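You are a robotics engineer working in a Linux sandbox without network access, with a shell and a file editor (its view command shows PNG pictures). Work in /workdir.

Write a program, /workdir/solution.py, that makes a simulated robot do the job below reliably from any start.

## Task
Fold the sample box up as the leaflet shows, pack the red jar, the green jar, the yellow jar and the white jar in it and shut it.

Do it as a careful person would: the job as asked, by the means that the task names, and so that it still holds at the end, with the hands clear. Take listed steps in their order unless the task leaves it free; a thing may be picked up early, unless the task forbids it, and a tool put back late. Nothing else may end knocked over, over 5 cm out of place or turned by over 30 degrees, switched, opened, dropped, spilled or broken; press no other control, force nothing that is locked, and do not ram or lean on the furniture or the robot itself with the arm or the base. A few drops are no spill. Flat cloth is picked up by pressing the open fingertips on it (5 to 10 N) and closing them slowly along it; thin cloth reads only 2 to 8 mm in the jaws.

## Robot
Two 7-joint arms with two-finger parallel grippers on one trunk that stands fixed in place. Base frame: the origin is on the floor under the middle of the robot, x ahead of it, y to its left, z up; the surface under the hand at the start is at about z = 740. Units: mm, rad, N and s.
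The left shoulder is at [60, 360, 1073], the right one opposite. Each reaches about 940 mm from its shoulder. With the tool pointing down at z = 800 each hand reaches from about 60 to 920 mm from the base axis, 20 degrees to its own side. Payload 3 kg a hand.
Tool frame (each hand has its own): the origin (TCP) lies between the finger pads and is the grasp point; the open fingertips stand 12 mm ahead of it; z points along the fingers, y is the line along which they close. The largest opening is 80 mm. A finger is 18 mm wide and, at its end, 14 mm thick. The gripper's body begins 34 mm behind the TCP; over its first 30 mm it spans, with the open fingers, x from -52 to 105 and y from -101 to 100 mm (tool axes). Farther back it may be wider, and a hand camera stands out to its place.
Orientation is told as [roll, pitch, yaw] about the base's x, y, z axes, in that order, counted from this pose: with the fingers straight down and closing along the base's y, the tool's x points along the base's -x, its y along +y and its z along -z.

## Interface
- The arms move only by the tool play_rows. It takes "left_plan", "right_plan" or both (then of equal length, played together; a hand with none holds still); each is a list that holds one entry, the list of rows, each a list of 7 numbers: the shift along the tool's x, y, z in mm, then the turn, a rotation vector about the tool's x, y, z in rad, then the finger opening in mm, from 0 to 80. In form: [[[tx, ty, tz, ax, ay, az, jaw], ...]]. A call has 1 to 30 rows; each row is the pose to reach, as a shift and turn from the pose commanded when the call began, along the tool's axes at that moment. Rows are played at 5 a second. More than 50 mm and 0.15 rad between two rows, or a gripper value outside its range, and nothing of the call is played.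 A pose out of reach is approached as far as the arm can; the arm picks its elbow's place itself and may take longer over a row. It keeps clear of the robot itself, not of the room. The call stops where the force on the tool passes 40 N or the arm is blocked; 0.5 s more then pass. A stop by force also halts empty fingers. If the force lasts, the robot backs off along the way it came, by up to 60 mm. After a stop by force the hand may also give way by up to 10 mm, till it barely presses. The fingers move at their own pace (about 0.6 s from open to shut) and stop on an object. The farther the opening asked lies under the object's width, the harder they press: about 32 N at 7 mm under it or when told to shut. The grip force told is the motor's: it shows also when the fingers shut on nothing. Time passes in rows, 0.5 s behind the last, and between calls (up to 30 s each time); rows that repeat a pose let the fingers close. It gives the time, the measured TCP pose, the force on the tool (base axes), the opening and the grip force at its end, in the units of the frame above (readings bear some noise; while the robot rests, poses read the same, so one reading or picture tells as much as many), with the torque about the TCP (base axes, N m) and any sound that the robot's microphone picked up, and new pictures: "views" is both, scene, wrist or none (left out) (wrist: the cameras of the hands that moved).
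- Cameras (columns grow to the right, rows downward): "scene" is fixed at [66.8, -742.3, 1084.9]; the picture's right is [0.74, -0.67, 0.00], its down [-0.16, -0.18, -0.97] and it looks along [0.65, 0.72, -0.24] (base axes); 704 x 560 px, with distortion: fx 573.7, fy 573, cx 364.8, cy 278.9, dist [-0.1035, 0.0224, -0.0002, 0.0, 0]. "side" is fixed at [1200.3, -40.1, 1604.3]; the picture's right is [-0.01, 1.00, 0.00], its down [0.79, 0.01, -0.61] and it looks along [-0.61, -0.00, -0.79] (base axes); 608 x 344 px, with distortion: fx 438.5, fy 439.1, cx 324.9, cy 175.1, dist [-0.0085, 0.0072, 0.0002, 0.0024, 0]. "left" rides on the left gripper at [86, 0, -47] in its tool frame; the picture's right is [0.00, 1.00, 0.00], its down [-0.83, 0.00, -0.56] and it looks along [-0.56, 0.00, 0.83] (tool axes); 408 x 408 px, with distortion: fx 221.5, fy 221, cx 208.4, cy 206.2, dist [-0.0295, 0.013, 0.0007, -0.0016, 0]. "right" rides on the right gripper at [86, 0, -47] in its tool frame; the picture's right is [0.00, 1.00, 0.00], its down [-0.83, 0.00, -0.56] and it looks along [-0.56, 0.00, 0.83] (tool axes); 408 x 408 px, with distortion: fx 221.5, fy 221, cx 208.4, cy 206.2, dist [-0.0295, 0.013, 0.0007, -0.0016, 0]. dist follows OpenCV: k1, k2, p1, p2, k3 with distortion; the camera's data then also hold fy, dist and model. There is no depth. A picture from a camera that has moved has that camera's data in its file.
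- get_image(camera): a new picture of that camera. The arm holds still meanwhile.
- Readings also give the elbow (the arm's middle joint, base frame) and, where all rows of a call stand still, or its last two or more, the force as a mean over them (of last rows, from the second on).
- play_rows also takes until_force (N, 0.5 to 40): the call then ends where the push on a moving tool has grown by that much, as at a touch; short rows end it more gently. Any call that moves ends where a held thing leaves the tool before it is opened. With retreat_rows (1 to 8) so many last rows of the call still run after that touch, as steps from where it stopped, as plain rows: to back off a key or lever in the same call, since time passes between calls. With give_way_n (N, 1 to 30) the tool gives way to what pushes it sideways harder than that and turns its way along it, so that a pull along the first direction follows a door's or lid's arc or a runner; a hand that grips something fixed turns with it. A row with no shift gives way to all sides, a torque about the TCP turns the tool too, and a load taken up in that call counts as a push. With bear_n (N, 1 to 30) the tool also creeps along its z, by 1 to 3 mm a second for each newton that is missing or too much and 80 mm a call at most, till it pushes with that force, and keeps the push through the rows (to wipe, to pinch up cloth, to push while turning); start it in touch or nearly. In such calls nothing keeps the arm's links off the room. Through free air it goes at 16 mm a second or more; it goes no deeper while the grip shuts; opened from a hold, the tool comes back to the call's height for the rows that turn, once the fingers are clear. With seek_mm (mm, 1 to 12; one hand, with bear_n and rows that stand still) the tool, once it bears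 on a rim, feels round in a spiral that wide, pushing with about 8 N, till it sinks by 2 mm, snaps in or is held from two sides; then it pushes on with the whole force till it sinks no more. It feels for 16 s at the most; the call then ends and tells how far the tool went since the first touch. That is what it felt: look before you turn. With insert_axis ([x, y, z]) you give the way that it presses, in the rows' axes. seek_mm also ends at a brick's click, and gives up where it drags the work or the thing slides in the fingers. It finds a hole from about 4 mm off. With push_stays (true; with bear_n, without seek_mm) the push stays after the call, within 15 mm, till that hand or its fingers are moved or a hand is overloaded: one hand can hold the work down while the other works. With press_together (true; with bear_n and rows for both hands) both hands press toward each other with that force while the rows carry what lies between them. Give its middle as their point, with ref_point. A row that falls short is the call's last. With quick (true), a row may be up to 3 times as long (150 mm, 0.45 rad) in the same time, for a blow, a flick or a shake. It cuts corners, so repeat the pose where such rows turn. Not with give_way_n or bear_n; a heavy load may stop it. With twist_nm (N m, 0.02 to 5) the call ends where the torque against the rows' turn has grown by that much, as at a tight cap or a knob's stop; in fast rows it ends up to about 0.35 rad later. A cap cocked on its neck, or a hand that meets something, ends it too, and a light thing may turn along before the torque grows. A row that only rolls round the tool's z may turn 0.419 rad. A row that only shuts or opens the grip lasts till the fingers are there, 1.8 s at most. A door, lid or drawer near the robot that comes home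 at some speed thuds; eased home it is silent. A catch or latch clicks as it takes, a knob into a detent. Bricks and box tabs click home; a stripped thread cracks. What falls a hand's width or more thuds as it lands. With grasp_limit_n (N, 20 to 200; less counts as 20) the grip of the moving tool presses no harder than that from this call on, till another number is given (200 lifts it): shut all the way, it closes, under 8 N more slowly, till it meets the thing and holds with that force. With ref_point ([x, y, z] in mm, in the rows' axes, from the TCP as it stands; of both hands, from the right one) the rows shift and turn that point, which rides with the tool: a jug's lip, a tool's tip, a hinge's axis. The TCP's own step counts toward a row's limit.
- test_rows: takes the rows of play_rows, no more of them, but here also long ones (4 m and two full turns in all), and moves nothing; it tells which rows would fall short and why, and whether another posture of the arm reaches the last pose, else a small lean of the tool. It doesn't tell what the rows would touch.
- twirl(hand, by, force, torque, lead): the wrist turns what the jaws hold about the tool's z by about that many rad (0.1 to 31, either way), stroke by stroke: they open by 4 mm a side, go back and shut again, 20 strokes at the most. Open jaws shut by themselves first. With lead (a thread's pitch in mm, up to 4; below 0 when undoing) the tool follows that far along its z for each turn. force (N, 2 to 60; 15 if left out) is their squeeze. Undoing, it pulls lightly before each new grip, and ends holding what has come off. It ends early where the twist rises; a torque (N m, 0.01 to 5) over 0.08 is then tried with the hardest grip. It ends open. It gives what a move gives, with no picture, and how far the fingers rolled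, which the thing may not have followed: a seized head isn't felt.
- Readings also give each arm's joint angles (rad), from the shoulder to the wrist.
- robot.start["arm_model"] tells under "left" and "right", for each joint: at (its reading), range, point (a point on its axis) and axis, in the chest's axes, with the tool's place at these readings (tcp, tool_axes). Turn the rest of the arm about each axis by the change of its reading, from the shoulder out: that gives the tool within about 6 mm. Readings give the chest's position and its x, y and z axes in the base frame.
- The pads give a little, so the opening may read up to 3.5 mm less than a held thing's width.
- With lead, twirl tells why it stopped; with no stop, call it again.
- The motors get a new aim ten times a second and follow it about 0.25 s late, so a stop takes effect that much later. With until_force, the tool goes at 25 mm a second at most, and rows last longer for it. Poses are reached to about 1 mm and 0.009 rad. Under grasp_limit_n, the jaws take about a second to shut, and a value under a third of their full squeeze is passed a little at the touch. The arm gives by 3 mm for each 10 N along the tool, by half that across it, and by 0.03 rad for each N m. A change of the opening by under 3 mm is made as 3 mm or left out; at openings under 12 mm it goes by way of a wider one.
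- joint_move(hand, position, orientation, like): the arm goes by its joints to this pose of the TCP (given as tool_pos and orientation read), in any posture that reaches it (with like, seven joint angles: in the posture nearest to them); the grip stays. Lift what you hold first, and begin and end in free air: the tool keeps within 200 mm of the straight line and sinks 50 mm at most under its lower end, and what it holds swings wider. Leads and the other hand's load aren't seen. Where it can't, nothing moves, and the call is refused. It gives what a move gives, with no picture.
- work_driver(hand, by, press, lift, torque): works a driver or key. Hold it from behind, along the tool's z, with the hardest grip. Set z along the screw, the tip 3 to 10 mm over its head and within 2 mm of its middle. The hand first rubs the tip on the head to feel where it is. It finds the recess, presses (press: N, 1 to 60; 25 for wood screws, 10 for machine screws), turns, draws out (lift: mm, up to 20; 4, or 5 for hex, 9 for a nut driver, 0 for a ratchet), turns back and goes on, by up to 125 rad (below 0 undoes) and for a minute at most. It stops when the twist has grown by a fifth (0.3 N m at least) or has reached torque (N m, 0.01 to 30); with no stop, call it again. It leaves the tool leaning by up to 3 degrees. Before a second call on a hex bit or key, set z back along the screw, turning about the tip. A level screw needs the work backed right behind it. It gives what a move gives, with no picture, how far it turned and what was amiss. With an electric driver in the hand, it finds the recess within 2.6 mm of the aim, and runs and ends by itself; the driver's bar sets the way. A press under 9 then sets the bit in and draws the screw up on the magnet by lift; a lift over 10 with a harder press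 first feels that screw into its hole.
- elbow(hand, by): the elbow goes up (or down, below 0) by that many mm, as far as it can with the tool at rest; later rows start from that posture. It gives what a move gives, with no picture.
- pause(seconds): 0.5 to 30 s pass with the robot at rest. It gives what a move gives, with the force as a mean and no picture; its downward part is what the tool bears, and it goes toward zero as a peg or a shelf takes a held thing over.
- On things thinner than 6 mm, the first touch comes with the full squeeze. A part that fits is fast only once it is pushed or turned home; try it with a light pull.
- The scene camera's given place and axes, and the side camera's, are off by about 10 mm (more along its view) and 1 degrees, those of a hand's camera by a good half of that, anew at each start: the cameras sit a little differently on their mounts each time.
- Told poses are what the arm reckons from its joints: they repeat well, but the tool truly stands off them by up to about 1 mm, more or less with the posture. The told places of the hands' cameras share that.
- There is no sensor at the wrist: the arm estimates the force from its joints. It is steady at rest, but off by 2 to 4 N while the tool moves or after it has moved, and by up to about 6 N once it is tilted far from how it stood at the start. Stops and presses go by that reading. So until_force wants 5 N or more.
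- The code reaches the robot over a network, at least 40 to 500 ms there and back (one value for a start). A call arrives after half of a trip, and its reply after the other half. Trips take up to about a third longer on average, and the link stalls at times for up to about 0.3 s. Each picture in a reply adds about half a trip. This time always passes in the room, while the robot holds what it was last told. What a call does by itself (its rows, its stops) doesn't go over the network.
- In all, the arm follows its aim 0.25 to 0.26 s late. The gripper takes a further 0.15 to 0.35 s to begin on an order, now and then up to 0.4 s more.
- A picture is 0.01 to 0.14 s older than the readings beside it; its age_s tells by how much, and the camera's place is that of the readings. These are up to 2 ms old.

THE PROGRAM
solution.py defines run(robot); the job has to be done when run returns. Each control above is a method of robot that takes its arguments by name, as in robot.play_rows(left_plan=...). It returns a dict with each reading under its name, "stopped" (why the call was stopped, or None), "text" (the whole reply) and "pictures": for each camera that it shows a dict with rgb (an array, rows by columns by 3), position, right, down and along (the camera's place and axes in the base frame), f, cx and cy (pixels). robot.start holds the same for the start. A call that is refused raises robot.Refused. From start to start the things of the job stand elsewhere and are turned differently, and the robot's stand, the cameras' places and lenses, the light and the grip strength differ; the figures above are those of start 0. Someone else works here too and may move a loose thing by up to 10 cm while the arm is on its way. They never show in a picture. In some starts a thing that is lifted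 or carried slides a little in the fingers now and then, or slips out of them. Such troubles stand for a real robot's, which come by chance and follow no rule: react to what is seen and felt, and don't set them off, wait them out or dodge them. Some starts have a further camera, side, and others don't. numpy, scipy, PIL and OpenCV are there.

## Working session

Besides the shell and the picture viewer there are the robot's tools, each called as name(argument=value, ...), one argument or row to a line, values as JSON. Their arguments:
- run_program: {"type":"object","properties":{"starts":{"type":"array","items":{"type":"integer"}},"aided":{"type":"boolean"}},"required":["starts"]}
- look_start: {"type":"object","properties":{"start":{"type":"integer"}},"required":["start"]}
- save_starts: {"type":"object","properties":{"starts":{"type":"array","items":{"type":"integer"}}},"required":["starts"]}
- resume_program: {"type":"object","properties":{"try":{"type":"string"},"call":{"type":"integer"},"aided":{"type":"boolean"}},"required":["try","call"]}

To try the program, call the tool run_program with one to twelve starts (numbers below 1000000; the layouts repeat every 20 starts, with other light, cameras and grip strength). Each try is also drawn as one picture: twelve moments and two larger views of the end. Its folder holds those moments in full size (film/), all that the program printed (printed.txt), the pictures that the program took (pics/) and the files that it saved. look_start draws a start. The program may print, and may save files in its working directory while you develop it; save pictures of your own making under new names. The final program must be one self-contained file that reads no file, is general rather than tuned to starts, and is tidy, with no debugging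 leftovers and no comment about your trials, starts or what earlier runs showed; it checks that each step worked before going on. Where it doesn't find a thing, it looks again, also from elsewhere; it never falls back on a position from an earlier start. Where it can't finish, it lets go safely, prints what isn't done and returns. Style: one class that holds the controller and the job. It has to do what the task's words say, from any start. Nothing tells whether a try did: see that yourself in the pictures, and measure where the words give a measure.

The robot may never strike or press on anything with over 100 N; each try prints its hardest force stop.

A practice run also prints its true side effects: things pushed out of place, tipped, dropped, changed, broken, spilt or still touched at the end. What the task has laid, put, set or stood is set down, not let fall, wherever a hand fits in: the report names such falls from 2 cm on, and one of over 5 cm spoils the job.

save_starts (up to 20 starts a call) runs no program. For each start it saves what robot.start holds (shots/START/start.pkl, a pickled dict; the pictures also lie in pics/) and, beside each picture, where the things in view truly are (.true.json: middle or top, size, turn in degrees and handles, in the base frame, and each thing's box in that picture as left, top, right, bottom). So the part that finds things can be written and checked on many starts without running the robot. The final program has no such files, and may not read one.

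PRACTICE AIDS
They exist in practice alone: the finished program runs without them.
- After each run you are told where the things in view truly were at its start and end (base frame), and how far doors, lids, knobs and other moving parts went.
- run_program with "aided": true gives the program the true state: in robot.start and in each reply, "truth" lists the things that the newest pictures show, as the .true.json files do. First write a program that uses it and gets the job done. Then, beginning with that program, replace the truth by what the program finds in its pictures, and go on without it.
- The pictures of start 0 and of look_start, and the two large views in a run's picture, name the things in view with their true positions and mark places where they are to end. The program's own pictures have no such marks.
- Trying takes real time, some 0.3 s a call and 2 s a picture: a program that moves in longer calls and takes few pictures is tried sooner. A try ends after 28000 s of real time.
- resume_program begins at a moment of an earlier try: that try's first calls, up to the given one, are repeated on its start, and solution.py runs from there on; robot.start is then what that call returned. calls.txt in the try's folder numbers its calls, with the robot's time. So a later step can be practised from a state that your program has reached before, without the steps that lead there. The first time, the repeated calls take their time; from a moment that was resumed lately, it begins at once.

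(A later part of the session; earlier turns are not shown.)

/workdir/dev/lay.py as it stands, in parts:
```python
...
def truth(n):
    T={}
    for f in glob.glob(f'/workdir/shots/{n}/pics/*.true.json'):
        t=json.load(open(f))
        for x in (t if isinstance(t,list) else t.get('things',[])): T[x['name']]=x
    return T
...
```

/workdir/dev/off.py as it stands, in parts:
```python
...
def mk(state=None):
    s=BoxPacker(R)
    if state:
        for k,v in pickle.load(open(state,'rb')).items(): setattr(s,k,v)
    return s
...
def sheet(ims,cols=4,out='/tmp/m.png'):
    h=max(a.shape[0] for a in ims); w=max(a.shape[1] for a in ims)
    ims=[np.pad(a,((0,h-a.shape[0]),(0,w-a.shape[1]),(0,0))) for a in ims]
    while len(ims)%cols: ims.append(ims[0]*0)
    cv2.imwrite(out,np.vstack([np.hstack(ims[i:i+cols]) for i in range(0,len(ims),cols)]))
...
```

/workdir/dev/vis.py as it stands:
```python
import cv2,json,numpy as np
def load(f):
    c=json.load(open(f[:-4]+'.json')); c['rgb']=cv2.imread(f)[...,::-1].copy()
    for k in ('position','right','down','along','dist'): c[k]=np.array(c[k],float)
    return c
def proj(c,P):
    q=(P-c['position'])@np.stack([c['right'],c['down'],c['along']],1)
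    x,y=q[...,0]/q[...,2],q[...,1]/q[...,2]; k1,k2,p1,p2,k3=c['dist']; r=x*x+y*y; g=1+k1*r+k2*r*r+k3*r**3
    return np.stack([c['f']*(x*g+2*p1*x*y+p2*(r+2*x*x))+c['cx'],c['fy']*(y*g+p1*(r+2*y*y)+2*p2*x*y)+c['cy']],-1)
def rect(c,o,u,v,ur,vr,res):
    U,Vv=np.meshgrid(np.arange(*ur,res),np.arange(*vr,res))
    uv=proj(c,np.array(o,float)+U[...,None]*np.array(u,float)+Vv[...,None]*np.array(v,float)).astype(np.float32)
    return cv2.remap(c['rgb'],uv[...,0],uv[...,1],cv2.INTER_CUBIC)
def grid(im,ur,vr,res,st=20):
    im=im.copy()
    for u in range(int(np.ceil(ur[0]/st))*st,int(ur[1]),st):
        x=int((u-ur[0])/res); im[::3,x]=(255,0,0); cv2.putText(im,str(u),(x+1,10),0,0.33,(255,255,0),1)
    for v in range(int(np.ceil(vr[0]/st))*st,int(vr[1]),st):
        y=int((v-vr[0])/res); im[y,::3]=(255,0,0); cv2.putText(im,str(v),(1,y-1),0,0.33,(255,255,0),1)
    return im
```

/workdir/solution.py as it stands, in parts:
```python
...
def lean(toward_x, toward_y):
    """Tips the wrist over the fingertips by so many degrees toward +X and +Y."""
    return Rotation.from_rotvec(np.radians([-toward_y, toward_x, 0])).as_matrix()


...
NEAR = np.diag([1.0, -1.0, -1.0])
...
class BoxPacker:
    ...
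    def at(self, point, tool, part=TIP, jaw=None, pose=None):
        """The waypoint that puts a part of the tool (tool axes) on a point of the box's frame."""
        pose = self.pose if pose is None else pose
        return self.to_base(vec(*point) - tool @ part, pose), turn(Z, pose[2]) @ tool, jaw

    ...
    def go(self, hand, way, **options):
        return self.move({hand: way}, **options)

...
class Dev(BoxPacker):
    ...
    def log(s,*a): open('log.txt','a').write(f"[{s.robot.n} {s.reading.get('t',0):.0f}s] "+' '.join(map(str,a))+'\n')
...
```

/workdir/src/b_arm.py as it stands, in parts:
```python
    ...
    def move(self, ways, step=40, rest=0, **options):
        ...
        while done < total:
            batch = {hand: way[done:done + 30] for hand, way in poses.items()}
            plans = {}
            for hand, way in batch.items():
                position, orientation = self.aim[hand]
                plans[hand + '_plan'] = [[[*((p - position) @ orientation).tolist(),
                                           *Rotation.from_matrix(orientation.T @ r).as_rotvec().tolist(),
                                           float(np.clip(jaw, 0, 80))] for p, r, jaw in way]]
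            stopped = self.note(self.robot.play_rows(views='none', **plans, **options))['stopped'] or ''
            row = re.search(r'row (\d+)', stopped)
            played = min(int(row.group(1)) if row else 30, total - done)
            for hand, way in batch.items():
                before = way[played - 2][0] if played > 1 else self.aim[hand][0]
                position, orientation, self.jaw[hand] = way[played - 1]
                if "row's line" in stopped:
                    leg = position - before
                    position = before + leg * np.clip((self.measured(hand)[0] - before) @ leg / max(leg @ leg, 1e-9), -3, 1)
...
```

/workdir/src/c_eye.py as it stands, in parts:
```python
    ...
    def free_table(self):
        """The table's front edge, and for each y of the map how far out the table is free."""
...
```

```bash
cd /workdir; dev/S
```

```text
## 045_start0 qmin 0.91 err [-0.   0.7 -0.4] max [1.  1.5 0.8]
    q0.98 (608,-134,202) edge 452 jars r(-0,-2) g(1,-2) y(-2,-1) >(567,-134,180) >(567,-137,180) ns=31/31; fs=34/35; fs=78/78; ns=75/75; fs=74/75 ns=71/72 fbe=84/85 nbe=86/86; fs=74/75 ns=71/73 ffe=87/86 nfe=85/86; *click, click* inn=90/99; >(567,-82,180) inn=90/98; inn=90/98 fw=92/93; inn=90/98 nw=89/89; inn=90/98 fla=70/72; red inn=90/98; green inn=90/98; jars w(-348,-144) r(2,-2) g(0,-2) y(0,-0) yellow inn=90/98; white inn=90/98; bac=85/88 lid=90/92; 
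  [438] AGAIN shut the lid 1: bac=85/88 lid=90/92; 
  [468] AGAIN shut the lid 2: bac=85/88 lid=90/92; 
  [498] AGAIN shut the lid 3: bac=86/88 lid=90/92; END 528 1133s
## 045_start1 qmin 0.89 err [0.4 0.2 0. ] max [1.  0.9 0.5]
    q0.97 (571,-195,170) edge 400 jars r(1,-1) g(0,-0) y(2,-0) w(0,-1) >(520,-195,180) ns=31/33; >(501,-196,180) fs=35/35; fs=79/79; ns=75/76; fs=76/76 ns=71/72 fbe=87/87 nbe=87/86; fs=74/75 ns=70/73 ffe=88/86 nfe=91/86; 
  [206] SHORT left (1,-2,14) close_wall 833
    *click, click* 
  [209] SHORT left (2,-1,12) close_wall 833
    
  [210] SHORT left (2,-0,12) grip 199
    inn=90/99; >(510,-131,180) inn=90/98; inn=90/98 fw=93/93; inn=90/98 nw=88/89; >(520,-123,180) fla=70/73; red green yellow white bac=86/88 lid=91/91; END 446 884s
## 045_start10 qmin 0.75 err [-2.2 -1.2  0. ] max [3.3 2.1 0.9]
    q0.90 (581,-128,192) edge 449 jars r(0,2) g(1,1) y(-1,1) w(1,1) >(565,-128,180) ns=31/32; >(553,-131,180) fs=26/24; fs=76/77; ns=79/79; fs=72/73 ns=73/76 fbe=86/88 nbe=87/87; fs=73/74 ns=76/77 ffe=83/85 nfe=85/84; 
  [199] SHORT left (1,-1,12) close_wall 827
    
  [200] SHORT left (2,-2,10) close_wall 827
    *click, click* 
  [208] SHORT left (2,-0,8) close_wall 833
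    
  [209] SHORT left (2,0,8) grip 199
    inn=90/100; >(565,-84,180) inn=90/98; inn=90/98 fw=90/90; inn=90/98 nw=91/91; inn=90/98 fla=2/2; 
  [319] AGAIN fold the flap 1: inn=90/98 fla=76/77; red inn=90/98; jars y(3,-1) w(8,-3) r(3,-3) g(2,-2) green inn=90/98; yellow inn=90/98; jars r(5,-4) g(6,-4) y(4,-3) w(1,-1) white inn=90/98; bac=85/87 lid=89/89; 
  [464] AGAIN shut the lid 1: bac=85/88 lid=89/91; 
  [494] AGAIN shut the lid 2: bac=85/88 lid=90/91; 
  [524] AGAIN shut the lid 3: bac=86/88 lid=89/91; END 554 1136s
## 045_start3 qmin 0.89 err [-0.7  0.2  0.6] max [1.2 1.1 1. ]
    q0.97 (497,-64,164) edge 348 jars r(-2,1) g(-2,0) y(-3,-1) w(-3,1) >(518,-83,180) 
  [22] stop slide<slide<make_room stopped in row 5 (right hand): the force on the tool passed its limit at 40 N (the 
    
  [22] TROUBLE a hand ran into something
    ns=0/-0; 
  [29] AGAIN lift the near side 1: 
  [30] SHORT left (19,22,1) pick_up 920
    white >(506,-264,180) white ns=34/34; >(453,-254,180) fs=33/34; fs=79/79; >(520,-246,180) ns=78/78; fs=75/76 ns=75/75 fbe=84/87 nbe=87/86; fs=76/76 ns=74/75 ffe=89/85 nfe=88/86; 
  [272] SHORT left (1,-2,10) close_wall 833
    *click, click* inn=90/99; >(520,-123,180) inn=90/98; inn=90/98 fw=92/92; inn=90/98 nw=91/92; inn=90/98 fla=71/73; jars g(-2,-1) y(-1,-1) w(-376,-481) r(1,-1) red inn=90/98; jars y(-1,-0) w(-376,-481) r(0,-1) g(1,1) green inn=90/98; jars w(-376,-481) r(0,-1) g(-1,-2) y(1,1) yellow inn=90/98; 
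  [442] SHORT left (140,202,48) pick_up 920
    
  [444] SHORT left (80,139,51) pick_up 920
    white inn=90/98; bac=86/88 lid=90/91; END 506 984s
## 045_start4 qmin 0.95 err [ 0.4  0.5 -0.2] max [1.  0.8 0.9]
    q0.95 (493,-123,188) edge 348 jars r(-1,-1) g(0,-3) y(0,-4) w(0,-2) >(520,-124,180) 
  [20] stop slide<slide<make_room stopped in row 2 (left hand): the force on the tool passed its limit at 40 N (the r
    
  [20] TROUBLE a hand ran into something
    ns=0/0; 
  [27] AGAIN lift the near side 1: >(520,-124,180) 
  [34] stop slide<slide<make_room stopped in row 4 (left hand): the force on the tool passed its limit at 40 N (the r
    
  [34] TROUBLE a hand ran into something
    ns=0/0; 
  [41] AGAIN lift the near side 2: >(520,-124,180) ns=36/33; >(481,-124,180) fs=29/28; fs=77/78; >(520,-126,180) 
  [151] stop slide<slide<make_room stopped in row 3 (left hand): the force on the tool passed its limit at 40 N (the r
    
  [151] TROUBLE a hand ran into something
    ns=35/33; 
  [158] AGAIN stand the near side up 1: >(520,-126,180) ns=80/80; fs=74/75 ns=77/77 fbe=85/85 nbe=87/88; fs=74/76 ns=77/78 ffe=83/85 nfe=80/87; 
  [265] SHORT left (0,-2,12) close_wall 833
    
  [268] SHORT left (2,-0,9) close_wall 833
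    
  [269] SHORT left (2,0,9) grip 199
    fs=87/88 ns=89/89 fro=83/90 inn=83/109; fs=87/88 ns=88/88 fro=82/90 inn=77/108; 
  [289] AGAIN lock the tabs 1: fs=87/88 ns=88/88 fro=81/90 inn=77/108; 
  [301] AGAIN lock the tabs 2: fs=87/88 ns=88/88 fro=81/90 inn=77/107; 
  [313] AGAIN lock the tabs 3: fs=87/88 ns=88/88 fro=82/90 inn=77/107; END 325 589s
## 045_start5 qmin 0.85 err [ 1.1  2.1 -0.5] max [1.4 2.4 0.6]
    q0.92 (589,-46,177) edge 352 jars r(0,-2) g(0,-3) y(3,-3) w(2,-3) >(520,-181,180) >(490,-181,180) >(458,-182,180) >(432,-184,180) 
  [65] SHORT right (37,-33,11) start_side 751
    
  [66] SHORT right (37,-34,8) crease 741
    
  [67] SHORT right (37,-37,8) find_edge 684
    
  [68] SHORT right (37,-38,8) find_edge 685
    
  [69] SHORT right (37,-38,8) find_edge 686
    
  [70] SHORT right (37,-38,8) find_edge 688
    
  [71] SHORT right (37,-38,8) touch 219
    
  [71] TROUBLE a panel's edge was not felt
    
  [72] SHORT left (-1,1,-12) let_go 288
    ns=0/0; 
  [79] AGAIN lift the near side 1: 
  [86] SHORT right (38,-33,10) start_side 751
    
  [87] SHORT right (38,-33,7) crease 741
    
  [88] SHORT right (38,-37,7) find_edge 684
    
  [89] SHORT right (39,-38,7) find_edge 685
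    
  [90] SHORT right (39,-38,7) find_edge 686
    
  [91] SHORT right (38,-37,7) find_edge 688
    
  [92] SHORT right (39,-38,7) touch 219
    
  [92] TROUBLE a panel's edge was not felt
    
  [93] SHORT left (-1,1,-11) let_go 288
    ns=0/0; 
  [100] AGAIN lift the near side 2: 
  [107] SHORT right (37,-34,11) start_side 751
    
  [108] SHORT right (36,-34,9) crease 741
    
  [109] SHORT right (36,-37,8) find_edge 684
    
  [110] SHORT right (36,-38,9) find_edge 685
    
  [111] SHORT right (36,-39,8) find_edge 686
    
  [112] SHORT right (36,-39,9) find_edge 688
    
  [113] SHORT right (36,-38,8) touch 219
    
  [113] TROUBLE a panel's edge was not felt
    
  [114] SHORT left (-1,2,-11) let_go 288
    ns=0/0; 
  [121] AGAIN lift the near side 3: 
  [128] SHORT right (35,-28,9) start_side 751
    
  [129] SHORT right (35,-29,7) crease 741
    
  [130] SHORT right (35,-32,7) find_edge 684
    
  [131] SHORT right (35,-33,6) find_edge 685
    
  [132] SHORT right (35,-33,7) find_edge 686
    
  [133] SHORT right (35,-33,6) find_edge 688
    
  [134] SHORT right (35,-33,6) touch 219
    
  [134] TROUBLE a panel's edge was not felt
    
  [135] SHORT left (-0,1,-11) let_go 288
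    ns=0/0; END 142 197s
## 045_start7 qmin 0.88 err [ 0.2 -0.7  0.1] max [0.6 0.8 0.7]
    q0.99 (680,-230,164) edge 448 jars r(-0,-1) g(-0,-0) y(0,-6) w(-1,-2) jars g(-0,-0) y(1,0) w(-1,0) r(-1,-0) red jars y(1,0) w(-1,0) r(0,0) g(-0,-0) green jars y(1,0) r(1,0) g(0,0) w(0,0) white >(563,-185,180) ns=32/29; fs=35/35; fs=78/79; ns=79/78; fs=75/75 ns=75/75 fbe=84/87 nbe=86/88; 
  [189] SHORT left (-16,4,8) fold_ears 777
    
  [190] SHORT left (-17,6,58) fold_ears 778
    
  [191] SHORT left (-27,19,55) fold_ears 779
    
  [193] SHORT left (-16,17,55) fold_ears 781
    
  [194] SHORT left (-19,18,55) fold_ears 782
    
  [195] SHORT left (-14,53,47) fold_ears 777
    
  [196] SHORT left (-10,51,46) fold_ears 778
    
  [197] SHORT left (-24,41,51) fold_ears 779
    
  [199] SHORT left (-13,40,50) fold_ears 781
    
  [200] SHORT left (-17,42,49) fold_ears 782
    fs=75/75 ns=57/75 ffe=1/0 nfe=8/-0; 
  [205] AGAIN fold the front ears in 1: 
  [212] SHORT left (-17,4,9) fold_ears 777
    
  [213] SHORT left (-17,5,62) fold_ears 778
    
  [214] SHORT left (-28,20,59) fold_ears 779
    
  [216] SHORT left (-16,17,59) fold_ears 781
    
  [217] SHORT left (-20,20,58) fold_ears 782
    
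  [218] SHORT left (-12,58,48) fold_ears 777
    
  [219] SHORT left (-9,56,49) fold_ears 778
    
  [220] SHORT left (-23,44,53) fold_ears 779
    
  [222] SHORT left (-12,43,52) fold_ears 781
    
  [223] SHORT left (-15,46,51) fold_ears 782
    fs=74/75 ns=52/75 ffe=1/0 nfe=12/-0; 
  [228] AGAIN fold the front ears in 2: 
  [235] SHORT left (-18,5,9) fold_ears 777
    
  [236] SHORT left (-18,4,59) fold_ears 778
    
  [237] SHORT left (-28,20,56) fold_ears 779
    
  [239] SHORT left (-17,17,56) fold_ears 781
    
  [240] SHORT left (-20,19,56) fold_ears 782
    
  [241] SHORT left (-14,57,46) fold_ears 777
    
  [242] SHORT left (-10,55,46) fold_ears 778
    
  [243] SHORT left (-25,44,50) fold_ears 779
    
  [245] SHORT left (-13,43,49) fold_ears 781
    
  [246] SHORT left (-17,44,49) fold_ears 782
    fs=75/75 ns=57/75 ffe=1/0 nfe=9/-0; 
  [251] AGAIN fold the front ears in 3: 
  [258] SHORT left (-16,6,9) fold_ears 777
    
  [259] SHORT left (-17,7,58) fold_ears 778
    
  [260] SHORT left (-26,21,56) fold_ears 779
    
  [262] SHORT left (-15,19,56) fold_ears 781
    
  [263] SHORT left (-19,21,56) fold_ears 782
    
  [264] SHORT left (-14,55,47) fold_ears 777
    
  [265] SHORT left (-10,54,47) fold_ears 778
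    
  [266] SHORT left (-23,43,50) fold_ears 779
    
  [268] SHORT left (-12,43,50) fold_ears 781
    
  [269] SHORT left (-15,44,50) fold_ears 782
    fs=75/75 ns=57/75 ffe=1/0 nfe=10/-0; END 275 602s
```

```bash
cd /workdir && S='s/play_rows //; s/stopped in //; s/the force on the tool //; s/<roll_front//'; sed -n '180,182p;187,191p;195,196p;201,203p' runs/045_start7/trace.txt | sed "$S" | cut -c1-130; echo; sed -n '261,269p' runs/045_start4/trace.txt | sed "$S" | cut -c1-130; echo;  sed -n '202,209p' runs/045_start1/trace.txt | sed "$S" | cut -c1-130; grep mount runs/045_start5/log.txt; cat > /tmp/t.py <<'E'
import sys; sys.path.insert(0,'/workdir/dev')
from off import *
from lay import truth
ims=[]
for f in sorted(glob.glob('runs/045_start5/state_*.pkl'))[:4]:
    s=mk(f); e,d=s.free_table(); im=cv2.cvtColor(s.bare.astype(np.uint8)*255,cv2.COLOR_GRAY2BGR)
    for j,x in enumerate(d): im[int((x-200)/4),j]=(0,0,255)
    ims.append(im)
sheet(ims,2); print(truth(5).get('box leaflet'))
E
python3 /tmp/t.py
```

```text
180 375.8 perch<look<look L(-0.3,-129.6,152.1)F(-1,-1,-0)w80q0.3 R(0.3,245.0,152.2)F(0,-2,-1)w80q0.3  
181 None get_image photos<perch<look<look   
182 None get_image photos<perch<look<look   
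187 384.3 hold<fold_ears L(1.3,-130.7,152.1)F(-0,0,-1)w80q0.3 R(-0.6,164.0,16.6)F(-2,-1,2)w80q0.4  
188 386.0 hold<fold_ears L(1.7,-130.9,152.5)F(0,0,-1)w80q0.3 R(-0.7,164.0,16.2)F(5,-2,22)w80q0.3  
189 388.9 fold_ears L(-100.2,-110.1,104.1)F(-2,1,-0)w6q0.2 R(-0.7,164.0,16.2)F(5,-2,22)w80q0.3  
190 390.3 fold_ears L(-99.5,-111.8,78.7)F(-1,1,0)w0q0.2 R(-0.7,164.0,16.2)F(5,-2,22)w80q0.3  
191 395.4 fold_ears L(-27.7,-70.0,88.8)F(-2,1,-0)w0q0.3 R(-0.8,164.0,16.2)F(4,-2,22)w80q0.3  
195 408.0 fold_ears L(132.4,-159.3,142.6)F(0,-0,1)w0q-0.1 R(-1.1,164.0,16.2)F(5,-2,22)w80q0.3  
196 410.0 fold_ears L(128.5,-157.1,67.1)F(1,-0,1)w0q-0.2 R(-1.1,164.0,16.2)F(5,-2,22)w80q0.3  
201 427.4 rise<perch<look L(75.6,-145.3,151.6)F(-0,0,1)w0q0.7 R(-0.3,164.5,142.0)F(-1,-1,-1)w80q0.5  
202 430.3 perch<look<look L(-1.9,-129.4,152.4)F(1,-0,-1)w80q0.8 R(0.3,245.5,152.1)F(-1,-2,-3)w80q0.3  
203 431.9 elbow perch<look<look<succeeds L(-1.7,-129.3,152.5)F(-2,0,-0)w80q0.4 R(0.3,245.4,152.0)F(-1,-1,-2)w80q0.3  

261 490.6 close_wall L(-0.6,-67.5,29.5)F(-0,1,-0)w23q-0.0 R(86.7,44.7,42.9)F(-2,-1,-2)w3q2.4  
262 492.1 close_wall L(-0.1,-68.7,29.7)F(1,5,-1)w22q-0.0 R(86.8,44.6,42.8)F(-1,-1,-2)w3q2.4  
263 494.4 close_wall L(-0.1,-71.1,30.2)F(1,7,1)w20q-0.0 R(87.0,43.5,42.9)F(-1,-4,-2)w3q2.4  
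264 496.5 close_wall L(-0.3,-71.6,30.5)F(2,5,1)w18q-0.0 R(86.9,43.7,42.9)F(-1,-3,-2)w3q2.4  
265 502.2 close_wall L(-0.4,-71.3,30.5)F(7,1,17)w17q-0.0 R(86.9,43.9,42.9)F(-2,-3,-3)w3q2.4  
266 504.5 close_wall L(-0.7,-72.1,30.5)F(4,4,4)w17q-0.0 R(86.8,44.0,43.0)F(-2,-2,-2)w3q2.4  
267 506.9 close_wall L(-1.3,-73.5,30.7)F(1,4,4)w10q-0.0 R(86.4,45.2,43.1)F(-0,1,-2)w3q2.4  
268 512.6 close_wall L(-1.7,-73.2,27.6)F(2,1,15)w10q-0.0 R(86.5,45.2,43.2)F(-1,1,-2)w3q2.4  
269 515.4 grip L(-1.5,-73.6,27.6)F(1,3,0)w40q-0.0 R(86.4,45.4,43.3)F(0,0,-1)w3q2.4  

202 388.0 close_wall L(-1.1,-66.7,31.9)F(-0,-0,2)w23q0.1 R(87.7,46.4,42.3)F(0,-1,-0)w3q0.6  
203 389.4 close_wall L(-0.5,-68.1,31.7)F(1,0,3)w21q0.2 R(87.6,46.1,42.3)F(-0,-2,0)w3q0.6  
204 391.5 close_wall L(-0.7,-70.4,32.3)F(-0,3,4)w19q0.2 R(87.4,45.5,42.4)F(1,-4,1)w3q0.6  
205 393.5 close_wall L(-0.9,-71.4,32.6)F(-0,1,5)w17q0.2 R(87.3,45.6,42.3)F(1,-4,1)w3q0.6  
206 399.1 close_wall L(-1.3,-71.1,32.6)F(3,-3,21)w16q0.2 R(87.2,45.8,42.4)F(0,-3,-1)w3q0.6  
207 401.4 close_wall L(-1.3,-71.5,32.5)F(-0,1,5)w16q0.2 R(87.1,45.8,42.4)F(1,-3,0)w3q0.6  
208 404.3 close_wall L(-2.1,-72.8,32.9)F(-0,-4,8)w10q0.1 R(87.1,46.6,42.4)F(-0,0,-0)w3q0.6  
209 409.9 close_wall L(-2.3,-72.9,31.0)F(2,-6,19)w9q0.1 R(87.2,46.7,42.7)F(-1,1,-1)w3q0.6  click, click
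[13 14s]   mount (-1.6,1.0,-0.9,-0.7,0.2,0.5) (0.0,6.7,1.2,0.2,0.3,0.7) edge 352.0 depth (764,740,712,720,732,740,752,964,964,964)
None
```

View /tmp/m.png

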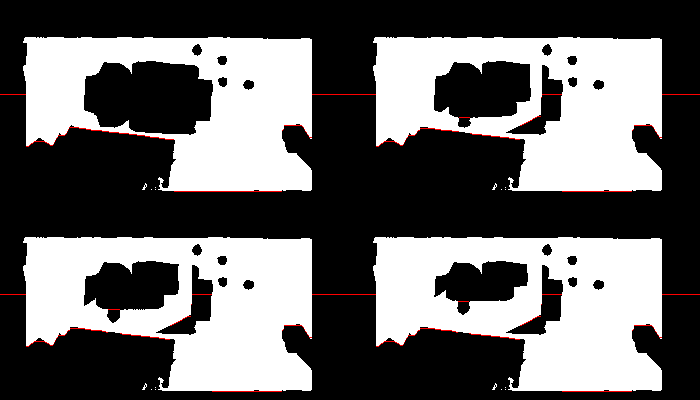

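```bash
cd /workdir && dev/x runs/045_start7/state_182.pkl <<'E'
s.log(s.reading['left_joint angles'],s.reading['right_joint angles'],[j['range'] for j in pickle.loads(MODEL)])
p,r,_=s.at((-110,-108,10),lean(-17,-8)@NEAR); p0,r0=s.aim['left']
row=[*((p-p0)@r0).tolist(),*Rotation.from_matrix(r0.T@r).as_rotvec().tolist(),0]
s.log(s.robot.r.test_rows(left_plan=[[row]])['text'][:700])
s.go('left',(p+60*Z,r,0)); s.log(s.reading['left_joint angles'],s.reading['text'][:500])
E
python3 - <<'E'
import pickle
m=pickle.load(open('/workdir/shots/0/start.pkl','rb'))['arm_model']['left']; js=m['joints'] if 'joints' in m else m
print(str(m)[:300])
open('/workdir/solution.py','a').write('MODEL=%r\n'%pickle.dumps([{'range':list(j['range'])} for j in js]))
E
```

```text
{'at': [0.01361, -0.08552, 0.05445, 2.23455, 0.00559, 0.99239, 0.06475], 'range': [[-2.86234, 2.86234], [-1.72788, 1.72788], [-2.86234, 2.86234], [0.10472, 3.03687], [-2.86234, 2.86234], [-0.57596, 3.12414], [-3.64774, 2.07694]], 'point': [[60.0, 360.0, 0.0], [60.0, 360.0, 0.0], [33.0, 360.4, 314.8]Traceback (most recent call last):
  File "<stdin>", line 4, in <module>
TypeError: string indices must be integers, not 'str'
```

resume_program(
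  try="045_start7",
  call=188,
)

```text
start 7: the program crashed; ended at 386 s after 0 calls; force stops 0; side effects: sample box lid is still touched; picture: runs/046_start7/film.png
truly, at the start (base frame, mm): sample box middle [680.0, -231.0, 741.0], turned 164.0 degrees; red jar middle [592.0, 46.0, 755.0], turned -9.0 degrees; sample box inside top [680.0, -232.0, 743.0], turned 164.0 degrees; green jar middle [515.0, -65.0, 755.0], turned -28.0 degrees; yellow jar middle [525.0, 123.0, 755.0], turned 122.0 degrees; white jar middle [697.0, 46.0, 755.0], turned 52.0 degrees; sample box right back ear middle [544.0, -299.0, 741.0], turned to 0.0 degrees (shut 90.0, open 0.0); sample box right lid wing middle [527.0, -400.0, 741.0], turned to 0.0 degrees (shut 90.0, open 0.0); sample box right side middle [571.0, -200.0, 741.0], turned to -0.0 degrees (shut 90.0, open 0.0); sample box back wall middle [652.0, -330.0, 741.0], turned to -0.0 degrees (shut 90.0, open 0.0); sample box lid middle [626.0, -425.0, 741.0], turned to 0.0 degrees (shut 90.0, open 0.0); sample box right front ear middle [599.0, -102.0, 741.0], turned to -0.0 degrees (shut 90.0, open 0.0); sample box lid flap middle [601.0, -515.0, 741.0], turned to 0.0 degrees (shut 90.0, open 0.0); sample box front wall middle [708.0, -131.0, 741.0], turned to -0.0 degrees (shut 90.0, open 0.0); sample box left lid wing middle [724.0, -455.0, 741.0], turned to 0.0 degrees (shut 90.0, open 0.0); sample box left back ear middle [761.0, -360.0, 741.0], turned to 0.0 degrees (shut 90.0, open 0.0)
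truly, at the end (base frame, mm): sample box middle [584.0, -191.0, 742.0], turned 179.0 degrees; red jar middle [618.0, 120.0, 755.0], turned -9.0 degrees; sample box inside top [584.0, -193.0, 743.0], turned 179.0 degrees; green jar middle [578.0, 200.0, 755.0], turned -27.0 degrees; yellow jar middle [525.0, 123.0, 755.0], turned 122.0 degrees; white jar middle [699.0, 160.0, 755.0], turned 52.0 degrees; sample box lid middle [579.0, -392.0, 741.0], turned to 0.1 degrees (shut 90.0, open 0.0); sample box back wall middle [582.0, -294.0, 741.0], turned to -0.1 degrees (shut 90.0, open 0.0); sample box left lid wing middle [681.0, -398.0, 742.0], turned to 0.2 degrees (shut 90.0, open 0.0); sample box right lid wing middle [477.0, -393.0, 742.0], turned to 0.2 degrees (shut 90.0, open 0.0); sample box left back ear middle [647.0, -267.0, 775.0], turned to 87.1 degrees (shut 90.0, open 0.0); sample box right back ear middle [517.0, -264.0, 775.0], turned to 87.8 degrees (shut 90.0, open 0.0); sample box lid flap middle [577.0, -486.0, 742.0], turned to 0.1 degrees (shut 90.0, open 0.0); sample box wall top middle [588.0, -58.0, 742.0], turned to -0.3 degrees (shut 90.0, open 0.0); sample box front wall middle [587.0, -88.0, 742.0], turned to 0.0 degrees (shut 90.0, open 0.0); sample box inner wall middle [588.0, -28.0, 742.0], turned to 0.3 degrees (shut 90.0, open 0.0)
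truly, parts that move: sample box right back ear turns from 90 (shut) to 0 (open) degrees: 0 at the start, 0 to 149.3 on the way, 87.8 at the end; sample box right lid wing turns from 90 (shut) to 0 (open) degrees: 0 at the start, 0 to 0.2 on the way, 0.2 at the end; sample box right side turns from 90 (shut) to 0 (open) degrees: -0 at the start, -0 to 133 on the way, 74.9 at the end; sample box back wall turns from 90 (shut) to 0 (open) degrees: -0 at the start, -0.4 to -0 on the way, -0.1 at the end; sample box lid turns from 90 (shut) to 0 (open) degrees: 0 at the start, 0 to 0.1 on the way, 0.1 at the end; sample box right front ear turns from 90 (shut) to 0 (open) degrees: -0 at the start, -0.1 to -0 on the way, -0.1 at the end; sample box lid flap turns from 90 (shut) to 0 (open) degrees: 0 at the start, 0 to 0.1 on the way, 0.1 at the end; sample box front wall turns from 90 (shut) to 0 (open) degrees: -0 at the start, -0.8 to 0.2 on the way, 0 at the end
Traceback (most recent call last):
  File "solution.py", line 1195, in run
    d.run(); d.log('end')
    ~~~~~^^
  File "solution.py", line 1202, in experiment
    s.log(s.reading['left_joint angles'],s.reading['right_joint angles'],[j['range'] for j in pickle.loads(MODEL)])
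                                                                                                           ^^^^^
NameError: name 'MODEL' is not defined
```

```bash
cd /workdir && dev/G | cut -c1-900
```

```text
## 046_start7
Traceback (most recent call last):
  File "solution.py", line 1195, in run
    d.run(); d.log('end')
    ~~~~~^^
  File "solution.py", line 1202, in experiment
    s.log(s.reading['left_joint angles'],s.reading['right_joint angles'],[j['range'] for j in pickle.loads(MODEL)])
                                                                                                           ^^^^^
NameError: name 'MODEL' is not definedcat: /workdir/runs/046_start7/log.txt: No such file or directory
```

```bash
cd /workdir && dev/x runs/045_start7/state_182.pkl <<'E'
s.log(s.reading['left_joint angles'],s.reading['right_joint angles'])
p,r,_=s.at((-110,-108,10),lean(-17,-8)@NEAR); p0,r0=s.aim['left']
row=[*((p-p0)@r0).tolist(),*Rotation.from_matrix(r0.T@r).as_rotvec().tolist(),0]
s.log(s.robot.r.test_rows(left_plan=[[row]])['text'][:700])
s.go('left',(p+60*Z,r,0)); s.log(s.reading['left_joint angles'],s.reading['text'][:500])
E
```

```text
(no output)
```

resume_program(
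  try="045_start7",
  call=188,
)

```text
start 7: the program ran to its end; ended at 390 s after 2 calls; force stops 0; side effects: sample box lid is still touched; picture: runs/047_start7/film.png
truly, at the start (base frame, mm): sample box middle [680.0, -231.0, 741.0], turned 164.0 degrees; red jar middle [592.0, 46.0, 755.0], turned -9.0 degrees; sample box inside top [680.0, -232.0, 743.0], turned 164.0 degrees; green jar middle [515.0, -65.0, 755.0], turned -28.0 degrees; yellow jar middle [525.0, 123.0, 755.0], turned 122.0 degrees; white jar middle [697.0, 46.0, 755.0], turned 52.0 degrees; sample box right back ear middle [544.0, -299.0, 741.0], turned to 0.0 degrees (shut 90.0, open 0.0); sample box right lid wing middle [527.0, -400.0, 741.0], turned to 0.0 degrees (shut 90.0, open 0.0); sample box right side middle [571.0, -200.0, 741.0], turned to -0.0 degrees (shut 90.0, open 0.0); sample box back wall middle [652.0, -330.0, 741.0], turned to -0.0 degrees (shut 90.0, open 0.0); sample box lid middle [626.0, -425.0, 741.0], turned to 0.0 degrees (shut 90.0, open 0.0); sample box right front ear middle [599.0, -102.0, 741.0], turned to -0.0 degrees (shut 90.0, open 0.0); sample box lid flap middle [601.0, -515.0, 741.0], turned to 0.0 degrees (shut 90.0, open 0.0); sample box front wall middle [708.0, -131.0, 741.0], turned to -0.0 degrees (shut 90.0, open 0.0); sample box left lid wing middle [724.0, -455.0, 741.0], turned to 0.0 degrees (shut 90.0, open 0.0); sample box left back ear middle [761.0, -360.0, 741.0], turned to 0.0 degrees (shut 90.0, open 0.0)
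truly, at the end (base frame, mm): sample box middle [585.0, -191.0, 742.0], turned 179.0 degrees; red jar middle [618.0, 120.0, 755.0], turned -9.0 degrees; sample box inside top [585.0, -193.0, 743.0], turned 179.0 degrees; green jar middle [578.0, 200.0, 755.0], turned -27.0 degrees; yellow jar middle [525.0, 123.0, 755.0], turned 122.0 degrees; white jar middle [699.0, 160.0, 755.0], turned 52.0 degrees; sample box lid middle [580.0, -392.0, 741.0], turned to 0.1 degrees (shut 90.0, open 0.0); sample box left front ear middle [680.0, -91.0, 767.0], turned to 0.0 degrees (shut 90.0, open 0.0); sample box back wall middle [582.0, -294.0, 741.0], turned to -0.1 degrees (shut 90.0, open 0.0); sample box left lid wing middle [682.0, -398.0, 742.0], turned to 0.2 degrees (shut 90.0, open 0.0); sample box right lid wing middle [477.0, -393.0, 742.0], turned to 0.2 degrees (shut 90.0, open 0.0); sample box left back ear middle [648.0, -267.0, 775.0], turned to 87.1 degrees (shut 90.0, open 0.0); sample box right back ear middle [518.0, -264.0, 775.0], turned to 87.8 degrees (shut 90.0, open 0.0); sample box left side middle [678.0, -193.0, 767.0], turned to 75.1 degrees (shut 90.0, open 0.0); sample box lid flap middle [577.0, -485.0, 742.0], turned to 0.1 degrees (shut 90.0, open 0.0); sample box front wall middle [587.0, -88.0, 742.0], turned to 0.0 degrees (shut 90.0, open 0.0)
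truly, parts that move: sample box right back ear turns from 90 (shut) to 0 (open) degrees: 0 at the start, 0 to 87.8 on the way, 87.8 at the end; sample box right lid wing turns from 90 (shut) to 0 (open) degrees: 0 at the start, 0 to 0.2 on the way, 0.2 at the end; sample box right side turns from 90 (shut) to 0 (open) degrees: -0 at the start, -0 to -0 on the way, -0 at the end; sample box back wall turns from 90 (shut) to 0 (open) degrees: -0 at the start, -0.1 to -0 on the way, -0.1 at the end; sample box lid turns from 90 (shut) to 0 (open) degrees: 0 at the start, 0 to 0.1 on the way, 0.1 at the end; sample box right front ear turns from 90 (shut) to 0 (open) degrees: -0 at the start, -0 to -0 on the way, -0 at the end; sample box lid flap turns from 90 (shut) to 0 (open) degrees: 0 at the start, 0 to 0.1 on the way, 0.1 at the end; sample box front wall turns from 90 (shut) to 0 (open) degrees: -0 at the start, -0 to -0 on the way, 0 at the end
```

```bash
cd /workdir && dev/G | cut -c1-900; grep -n "def " dev/arm.py dev/feas.py
```

```text
## 047_start7
[0 386s] [0.387, 0.611, 0.328, 1.705, -0.246, 0.866, -0.782] [-0.398, 0.581, 0.347, 2.278, 0.037, 0.326, -1.677]
[0 386s] left hand would fall short: row 1 (row 1: the arm is stretched; short by 25.0 mm and 0.209 rad; no clear posture reaches the last pose from here; it does with the tool turned by [0.0, -0.524, 0.07] rad about the base axes)
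[1 390s]   SHORT left (-11,3,6) experiment 1206
[1 390s] [0.541, 1.354, 0.031, 0.476, 0.208, 1.501, 0.356] t: 389.9
left_tool_pos: [689.2, -80.8, 827.4]
left_orientation: [-0.153, 0.26, -0.182]
left_wrist_force: [2.5, -1.6, 0.8]
left_torque: [0.14, 0.06, 0.03]
left_gripper_width: 0.0
left_gripper_force: 26.5
left_joint angles: [0.541, 1.354, 0.031, 0.476, 0.208, 1.501, 0.356]
left_elbow: [338.0, 190.2, 1060.0]
left hand out of reach, approached as far as the arm can: row 12 (row 12: the arm is stretched; short by 13.0 mm and 0.14 rad)
right_tool_pos: [580.6, -354.4, 756.1]
right_orientation: [0.0, -0
[1 390s] end
dev/arm.py:5:def panda(h,q):
dev/arm.py:8:def told(h,p):
dev/arm.py:11:def fk(h,p):
dev/arm.py:23:def spheres(h,p):
dev/arm.py:28:def gap(pl,pr):
dev/arm.py:32:def ik(h,P,R,p0,bias=0.0,it=60):
dev/arm.py:43:def ik6(h,P,R,q3,p0,it=40):
dev/feas.py:6:def w(B,P,R):
dev/feas.py:18:def margin(q): return min((q-LO).min(),(HI-q).min())
dev/feas.py:19:def ev(a):
```

```bash
cd /workdir; ls; ls src dev; wc -l src/*; cat dev/mk; cat src/a_head.py
```

```text
dev
pics
runs
shots
solution.py
src
start0
dev:
G
L
LL
S
arm.py
clr.py
e1.py
e10.py
e11.py
e12.py
e13.py
e14.py
e15.py
e16.py
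e17.py
e18.py
e19.py
e2.py
e20.py
e21.py
e22.py
e23.py
e24.py
e3.py
e4.py
e5.py
e6.py
e7.py
e8.py
e9.py
feas.py
lay.py
lib.py
mk
mont.py
off.py
t_cal.py
t_out.py
vis.py
x

src:
a_head.py
b_arm.py
c_eye.py
d_job.py
z_dev.py
  103 src/a_head.py
  189 src/b_arm.py
  304 src/c_eye.py
  533 src/d_job.py
   66 src/z_dev.py
 1195 total
#!/bin/bash
# mk [final] | mk FIRST LAST [state.pkl]
cd /workdir; cat src/a_head.py src/b_arm.py src/c_eye.py src/d_job.py > solution.py
[ "$1" = final ] && exit
cat src/z_dev.py >> solution.py
[ -n "$1" ] && echo "FIRST,LAST=$1,$2" >> solution.py
[ -n "$3" ] && python3 -c "
import base64,zlib,sys; print('STATE=%r'%base64.b64encode(zlib.compress(open('$3','rb').read())))" >> solution.py
python3 -c "import ast;ast.parse(open('solution.py').read())"
"""Fold the sample box up, pack the four jars in it and shut it.

Most places are given in the box's own frame: the origin lies on the table under the middle of the
box's base, Y points toward the lid, Z up, and X toward the near side (the one facing the robot).
"""
import itertools
import re

import cv2
import numpy as np
from scipy.optimize import least_squares
from scipy.spatial.transform import Rotation

TABLE = 740.0                       # height of the table top
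CARD = 3.0                          # thickness of the card
WALL = 56.0                         # height of the rolled front wall
JAR_RADIUS, JAR_HEIGHT = 19.5, 30.0
JARS = ('red', 'green', 'yellow', 'white')
HANDS = ('left', 'right')
SHOULDER = {'left': np.array([60.0, 360.0]), 'right': np.array([60.0, -360.0])}
X, Y, Z = np.eye(3)


def vec(*values):
    return np.array(values, float)


def turn(axis, degrees):
    return Rotation.from_rotvec(np.radians(degrees) * np.asarray(axis, float)).as_matrix()


def lean(toward_x, toward_y):
    """Tips the wrist over the fingertips by so many degrees toward +X and +Y."""
    return Rotation.from_rotvec(np.radians([-toward_y, toward_x, 0])).as_matrix()


def swing(outward, degrees):
    """For a panel that lay along `outward`: the way it points at this angle, and its outer face's normal."""
    a = np.radians(degrees)
    return outward * np.cos(a) + Z * np.sin(a), outward * np.sin(a) - Z * np.cos(a)


# Tool orientations with the fingers down, named by the side on which the hand's camera sits.
NEAR = np.diag([1.0, -1.0, -1.0])
BACK = turn(Z, 90) @ NEAR
FRONT = turn(Z, -90) @ NEAR
NEUTRAL = np.diag([-1.0, 1.0, -1.0])        # what the robot tells as orientation [0, 0, 0]
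TIP = vec(0, 0, 12)                         # the fingertips' middle in the tool frame
CAMERA = vec(86, 0, -47)                    # the hand camera's place in the tool frame


def blank():
    """The flat blank: panel -> (parent, point on the crease, way from the crease to the free edge, outline)."""
    def both_sides(half):
        return half + [(-x, y) for x, y in reversed(half)]
    panels = {
        'base': (None, None, None, both_sides([(86.5, -76.5), (86.5, 76.5)])),
        'front': ('base', (0, -76.5), -Y, both_sides([(87, -76.5), (87, -130)])),
        'top': ('front', (0, -130), -Y, both_sides([(84.5, -130), (84.5, -136.5)])),
        'inner': ('top', (0, -136.5), -Y, both_sides([(84.2, -136.5), (80.7, -187.7)])),
        'back': ('base', (0, 76.5), Y, both_sides([(87, 76.5), (87, 129.5)])),
        'lid': ('back', (0, 129.5), Y, both_sides([(83, 129.5), (83, 272.5)])),
        'flap': ('lid', (0, 272.5), Y, both_sides([(77.7, 272.5), (65.7, 317.2)])),
    }
    for name, s in (('near', 1), ('far', -1)):
        def mirror(outline, t=1):
            return [(s * x, t * y) for x, y in outline]
        ear = [(89.5, 73.2), (137.8, 73.2), (137.8, 113.6), (127.8, 133.1), (89.5, 133.1)]
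        wing = [(82, 135.5), (96, 140.5), (108, 152), (117.6, 166.2), (127.2, 185.5), (127.2, 248.7), (82, 266)]
        panels[name + ' side'] = ('base', (s * 86.5, 0), s * X, mirror([(86.5, -73.2), (139.8, -73.2), (139.8, 73.2), (86.5, 73.2)]))
        panels[name + ' front ear'] = (name + ' side', (0, -73.2), -Y, mirror(ear, -1))
        panels[name + ' back ear'] = (name + ' side', (0, 73.2), Y, mirror(ear))
        panels[name + ' wing'] = ('lid', (s * 82, 0), s * X, mirror(wing))
        panels[name + ' tab'] = ('inner', (0, -187.7), -Y, mirror([(31, -187.7), (31, -190.7), (65, -190.7), (65, -187.7)]))
    return panels


PANELS = blank()


class BoxPacker:
    """Drives both arms, keeps track of the box and the jars through the hand cameras, and does the job."""

    CELL = 4.0      # grain of the table's map

    def __init__(self, robot):
        self.robot = robot
        self.reading = dict(robot.start)
        self.aim = {hand: self.measured(hand) for hand in HANDS}
        self.jaw = {hand: float(np.clip(self.reading[hand + '_gripper_width'], 0, 80)) for hand in HANDS}
        self.clicks = 0
        self.carried = None                                 # the jar in the left hand
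        self.holder = None                                  # the hand that holds the box, and where it stood last
        self.mount = {hand: np.zeros(6) for hand in HANDS}  # each camera's shift and turn off its told place
        self.table_warmth = {}
        self.cells = np.stack(np.meshgrid(np.arange(200, 1000, self.CELL), np.arange(-700, 700, self.CELL), indexing='ij'), -1)
        self.bare = np.zeros(self.cells.shape[:2], bool)    # where the table's top has been seen
        self.rim = self.rims()
        self.pose = vec(550, -120, 180)                     # the box's x, y and yaw; only a place to begin looking
        self.angles = dict.fromkeys(PANELS, 0.0)
        self.jars = {}
        self.views = []
```

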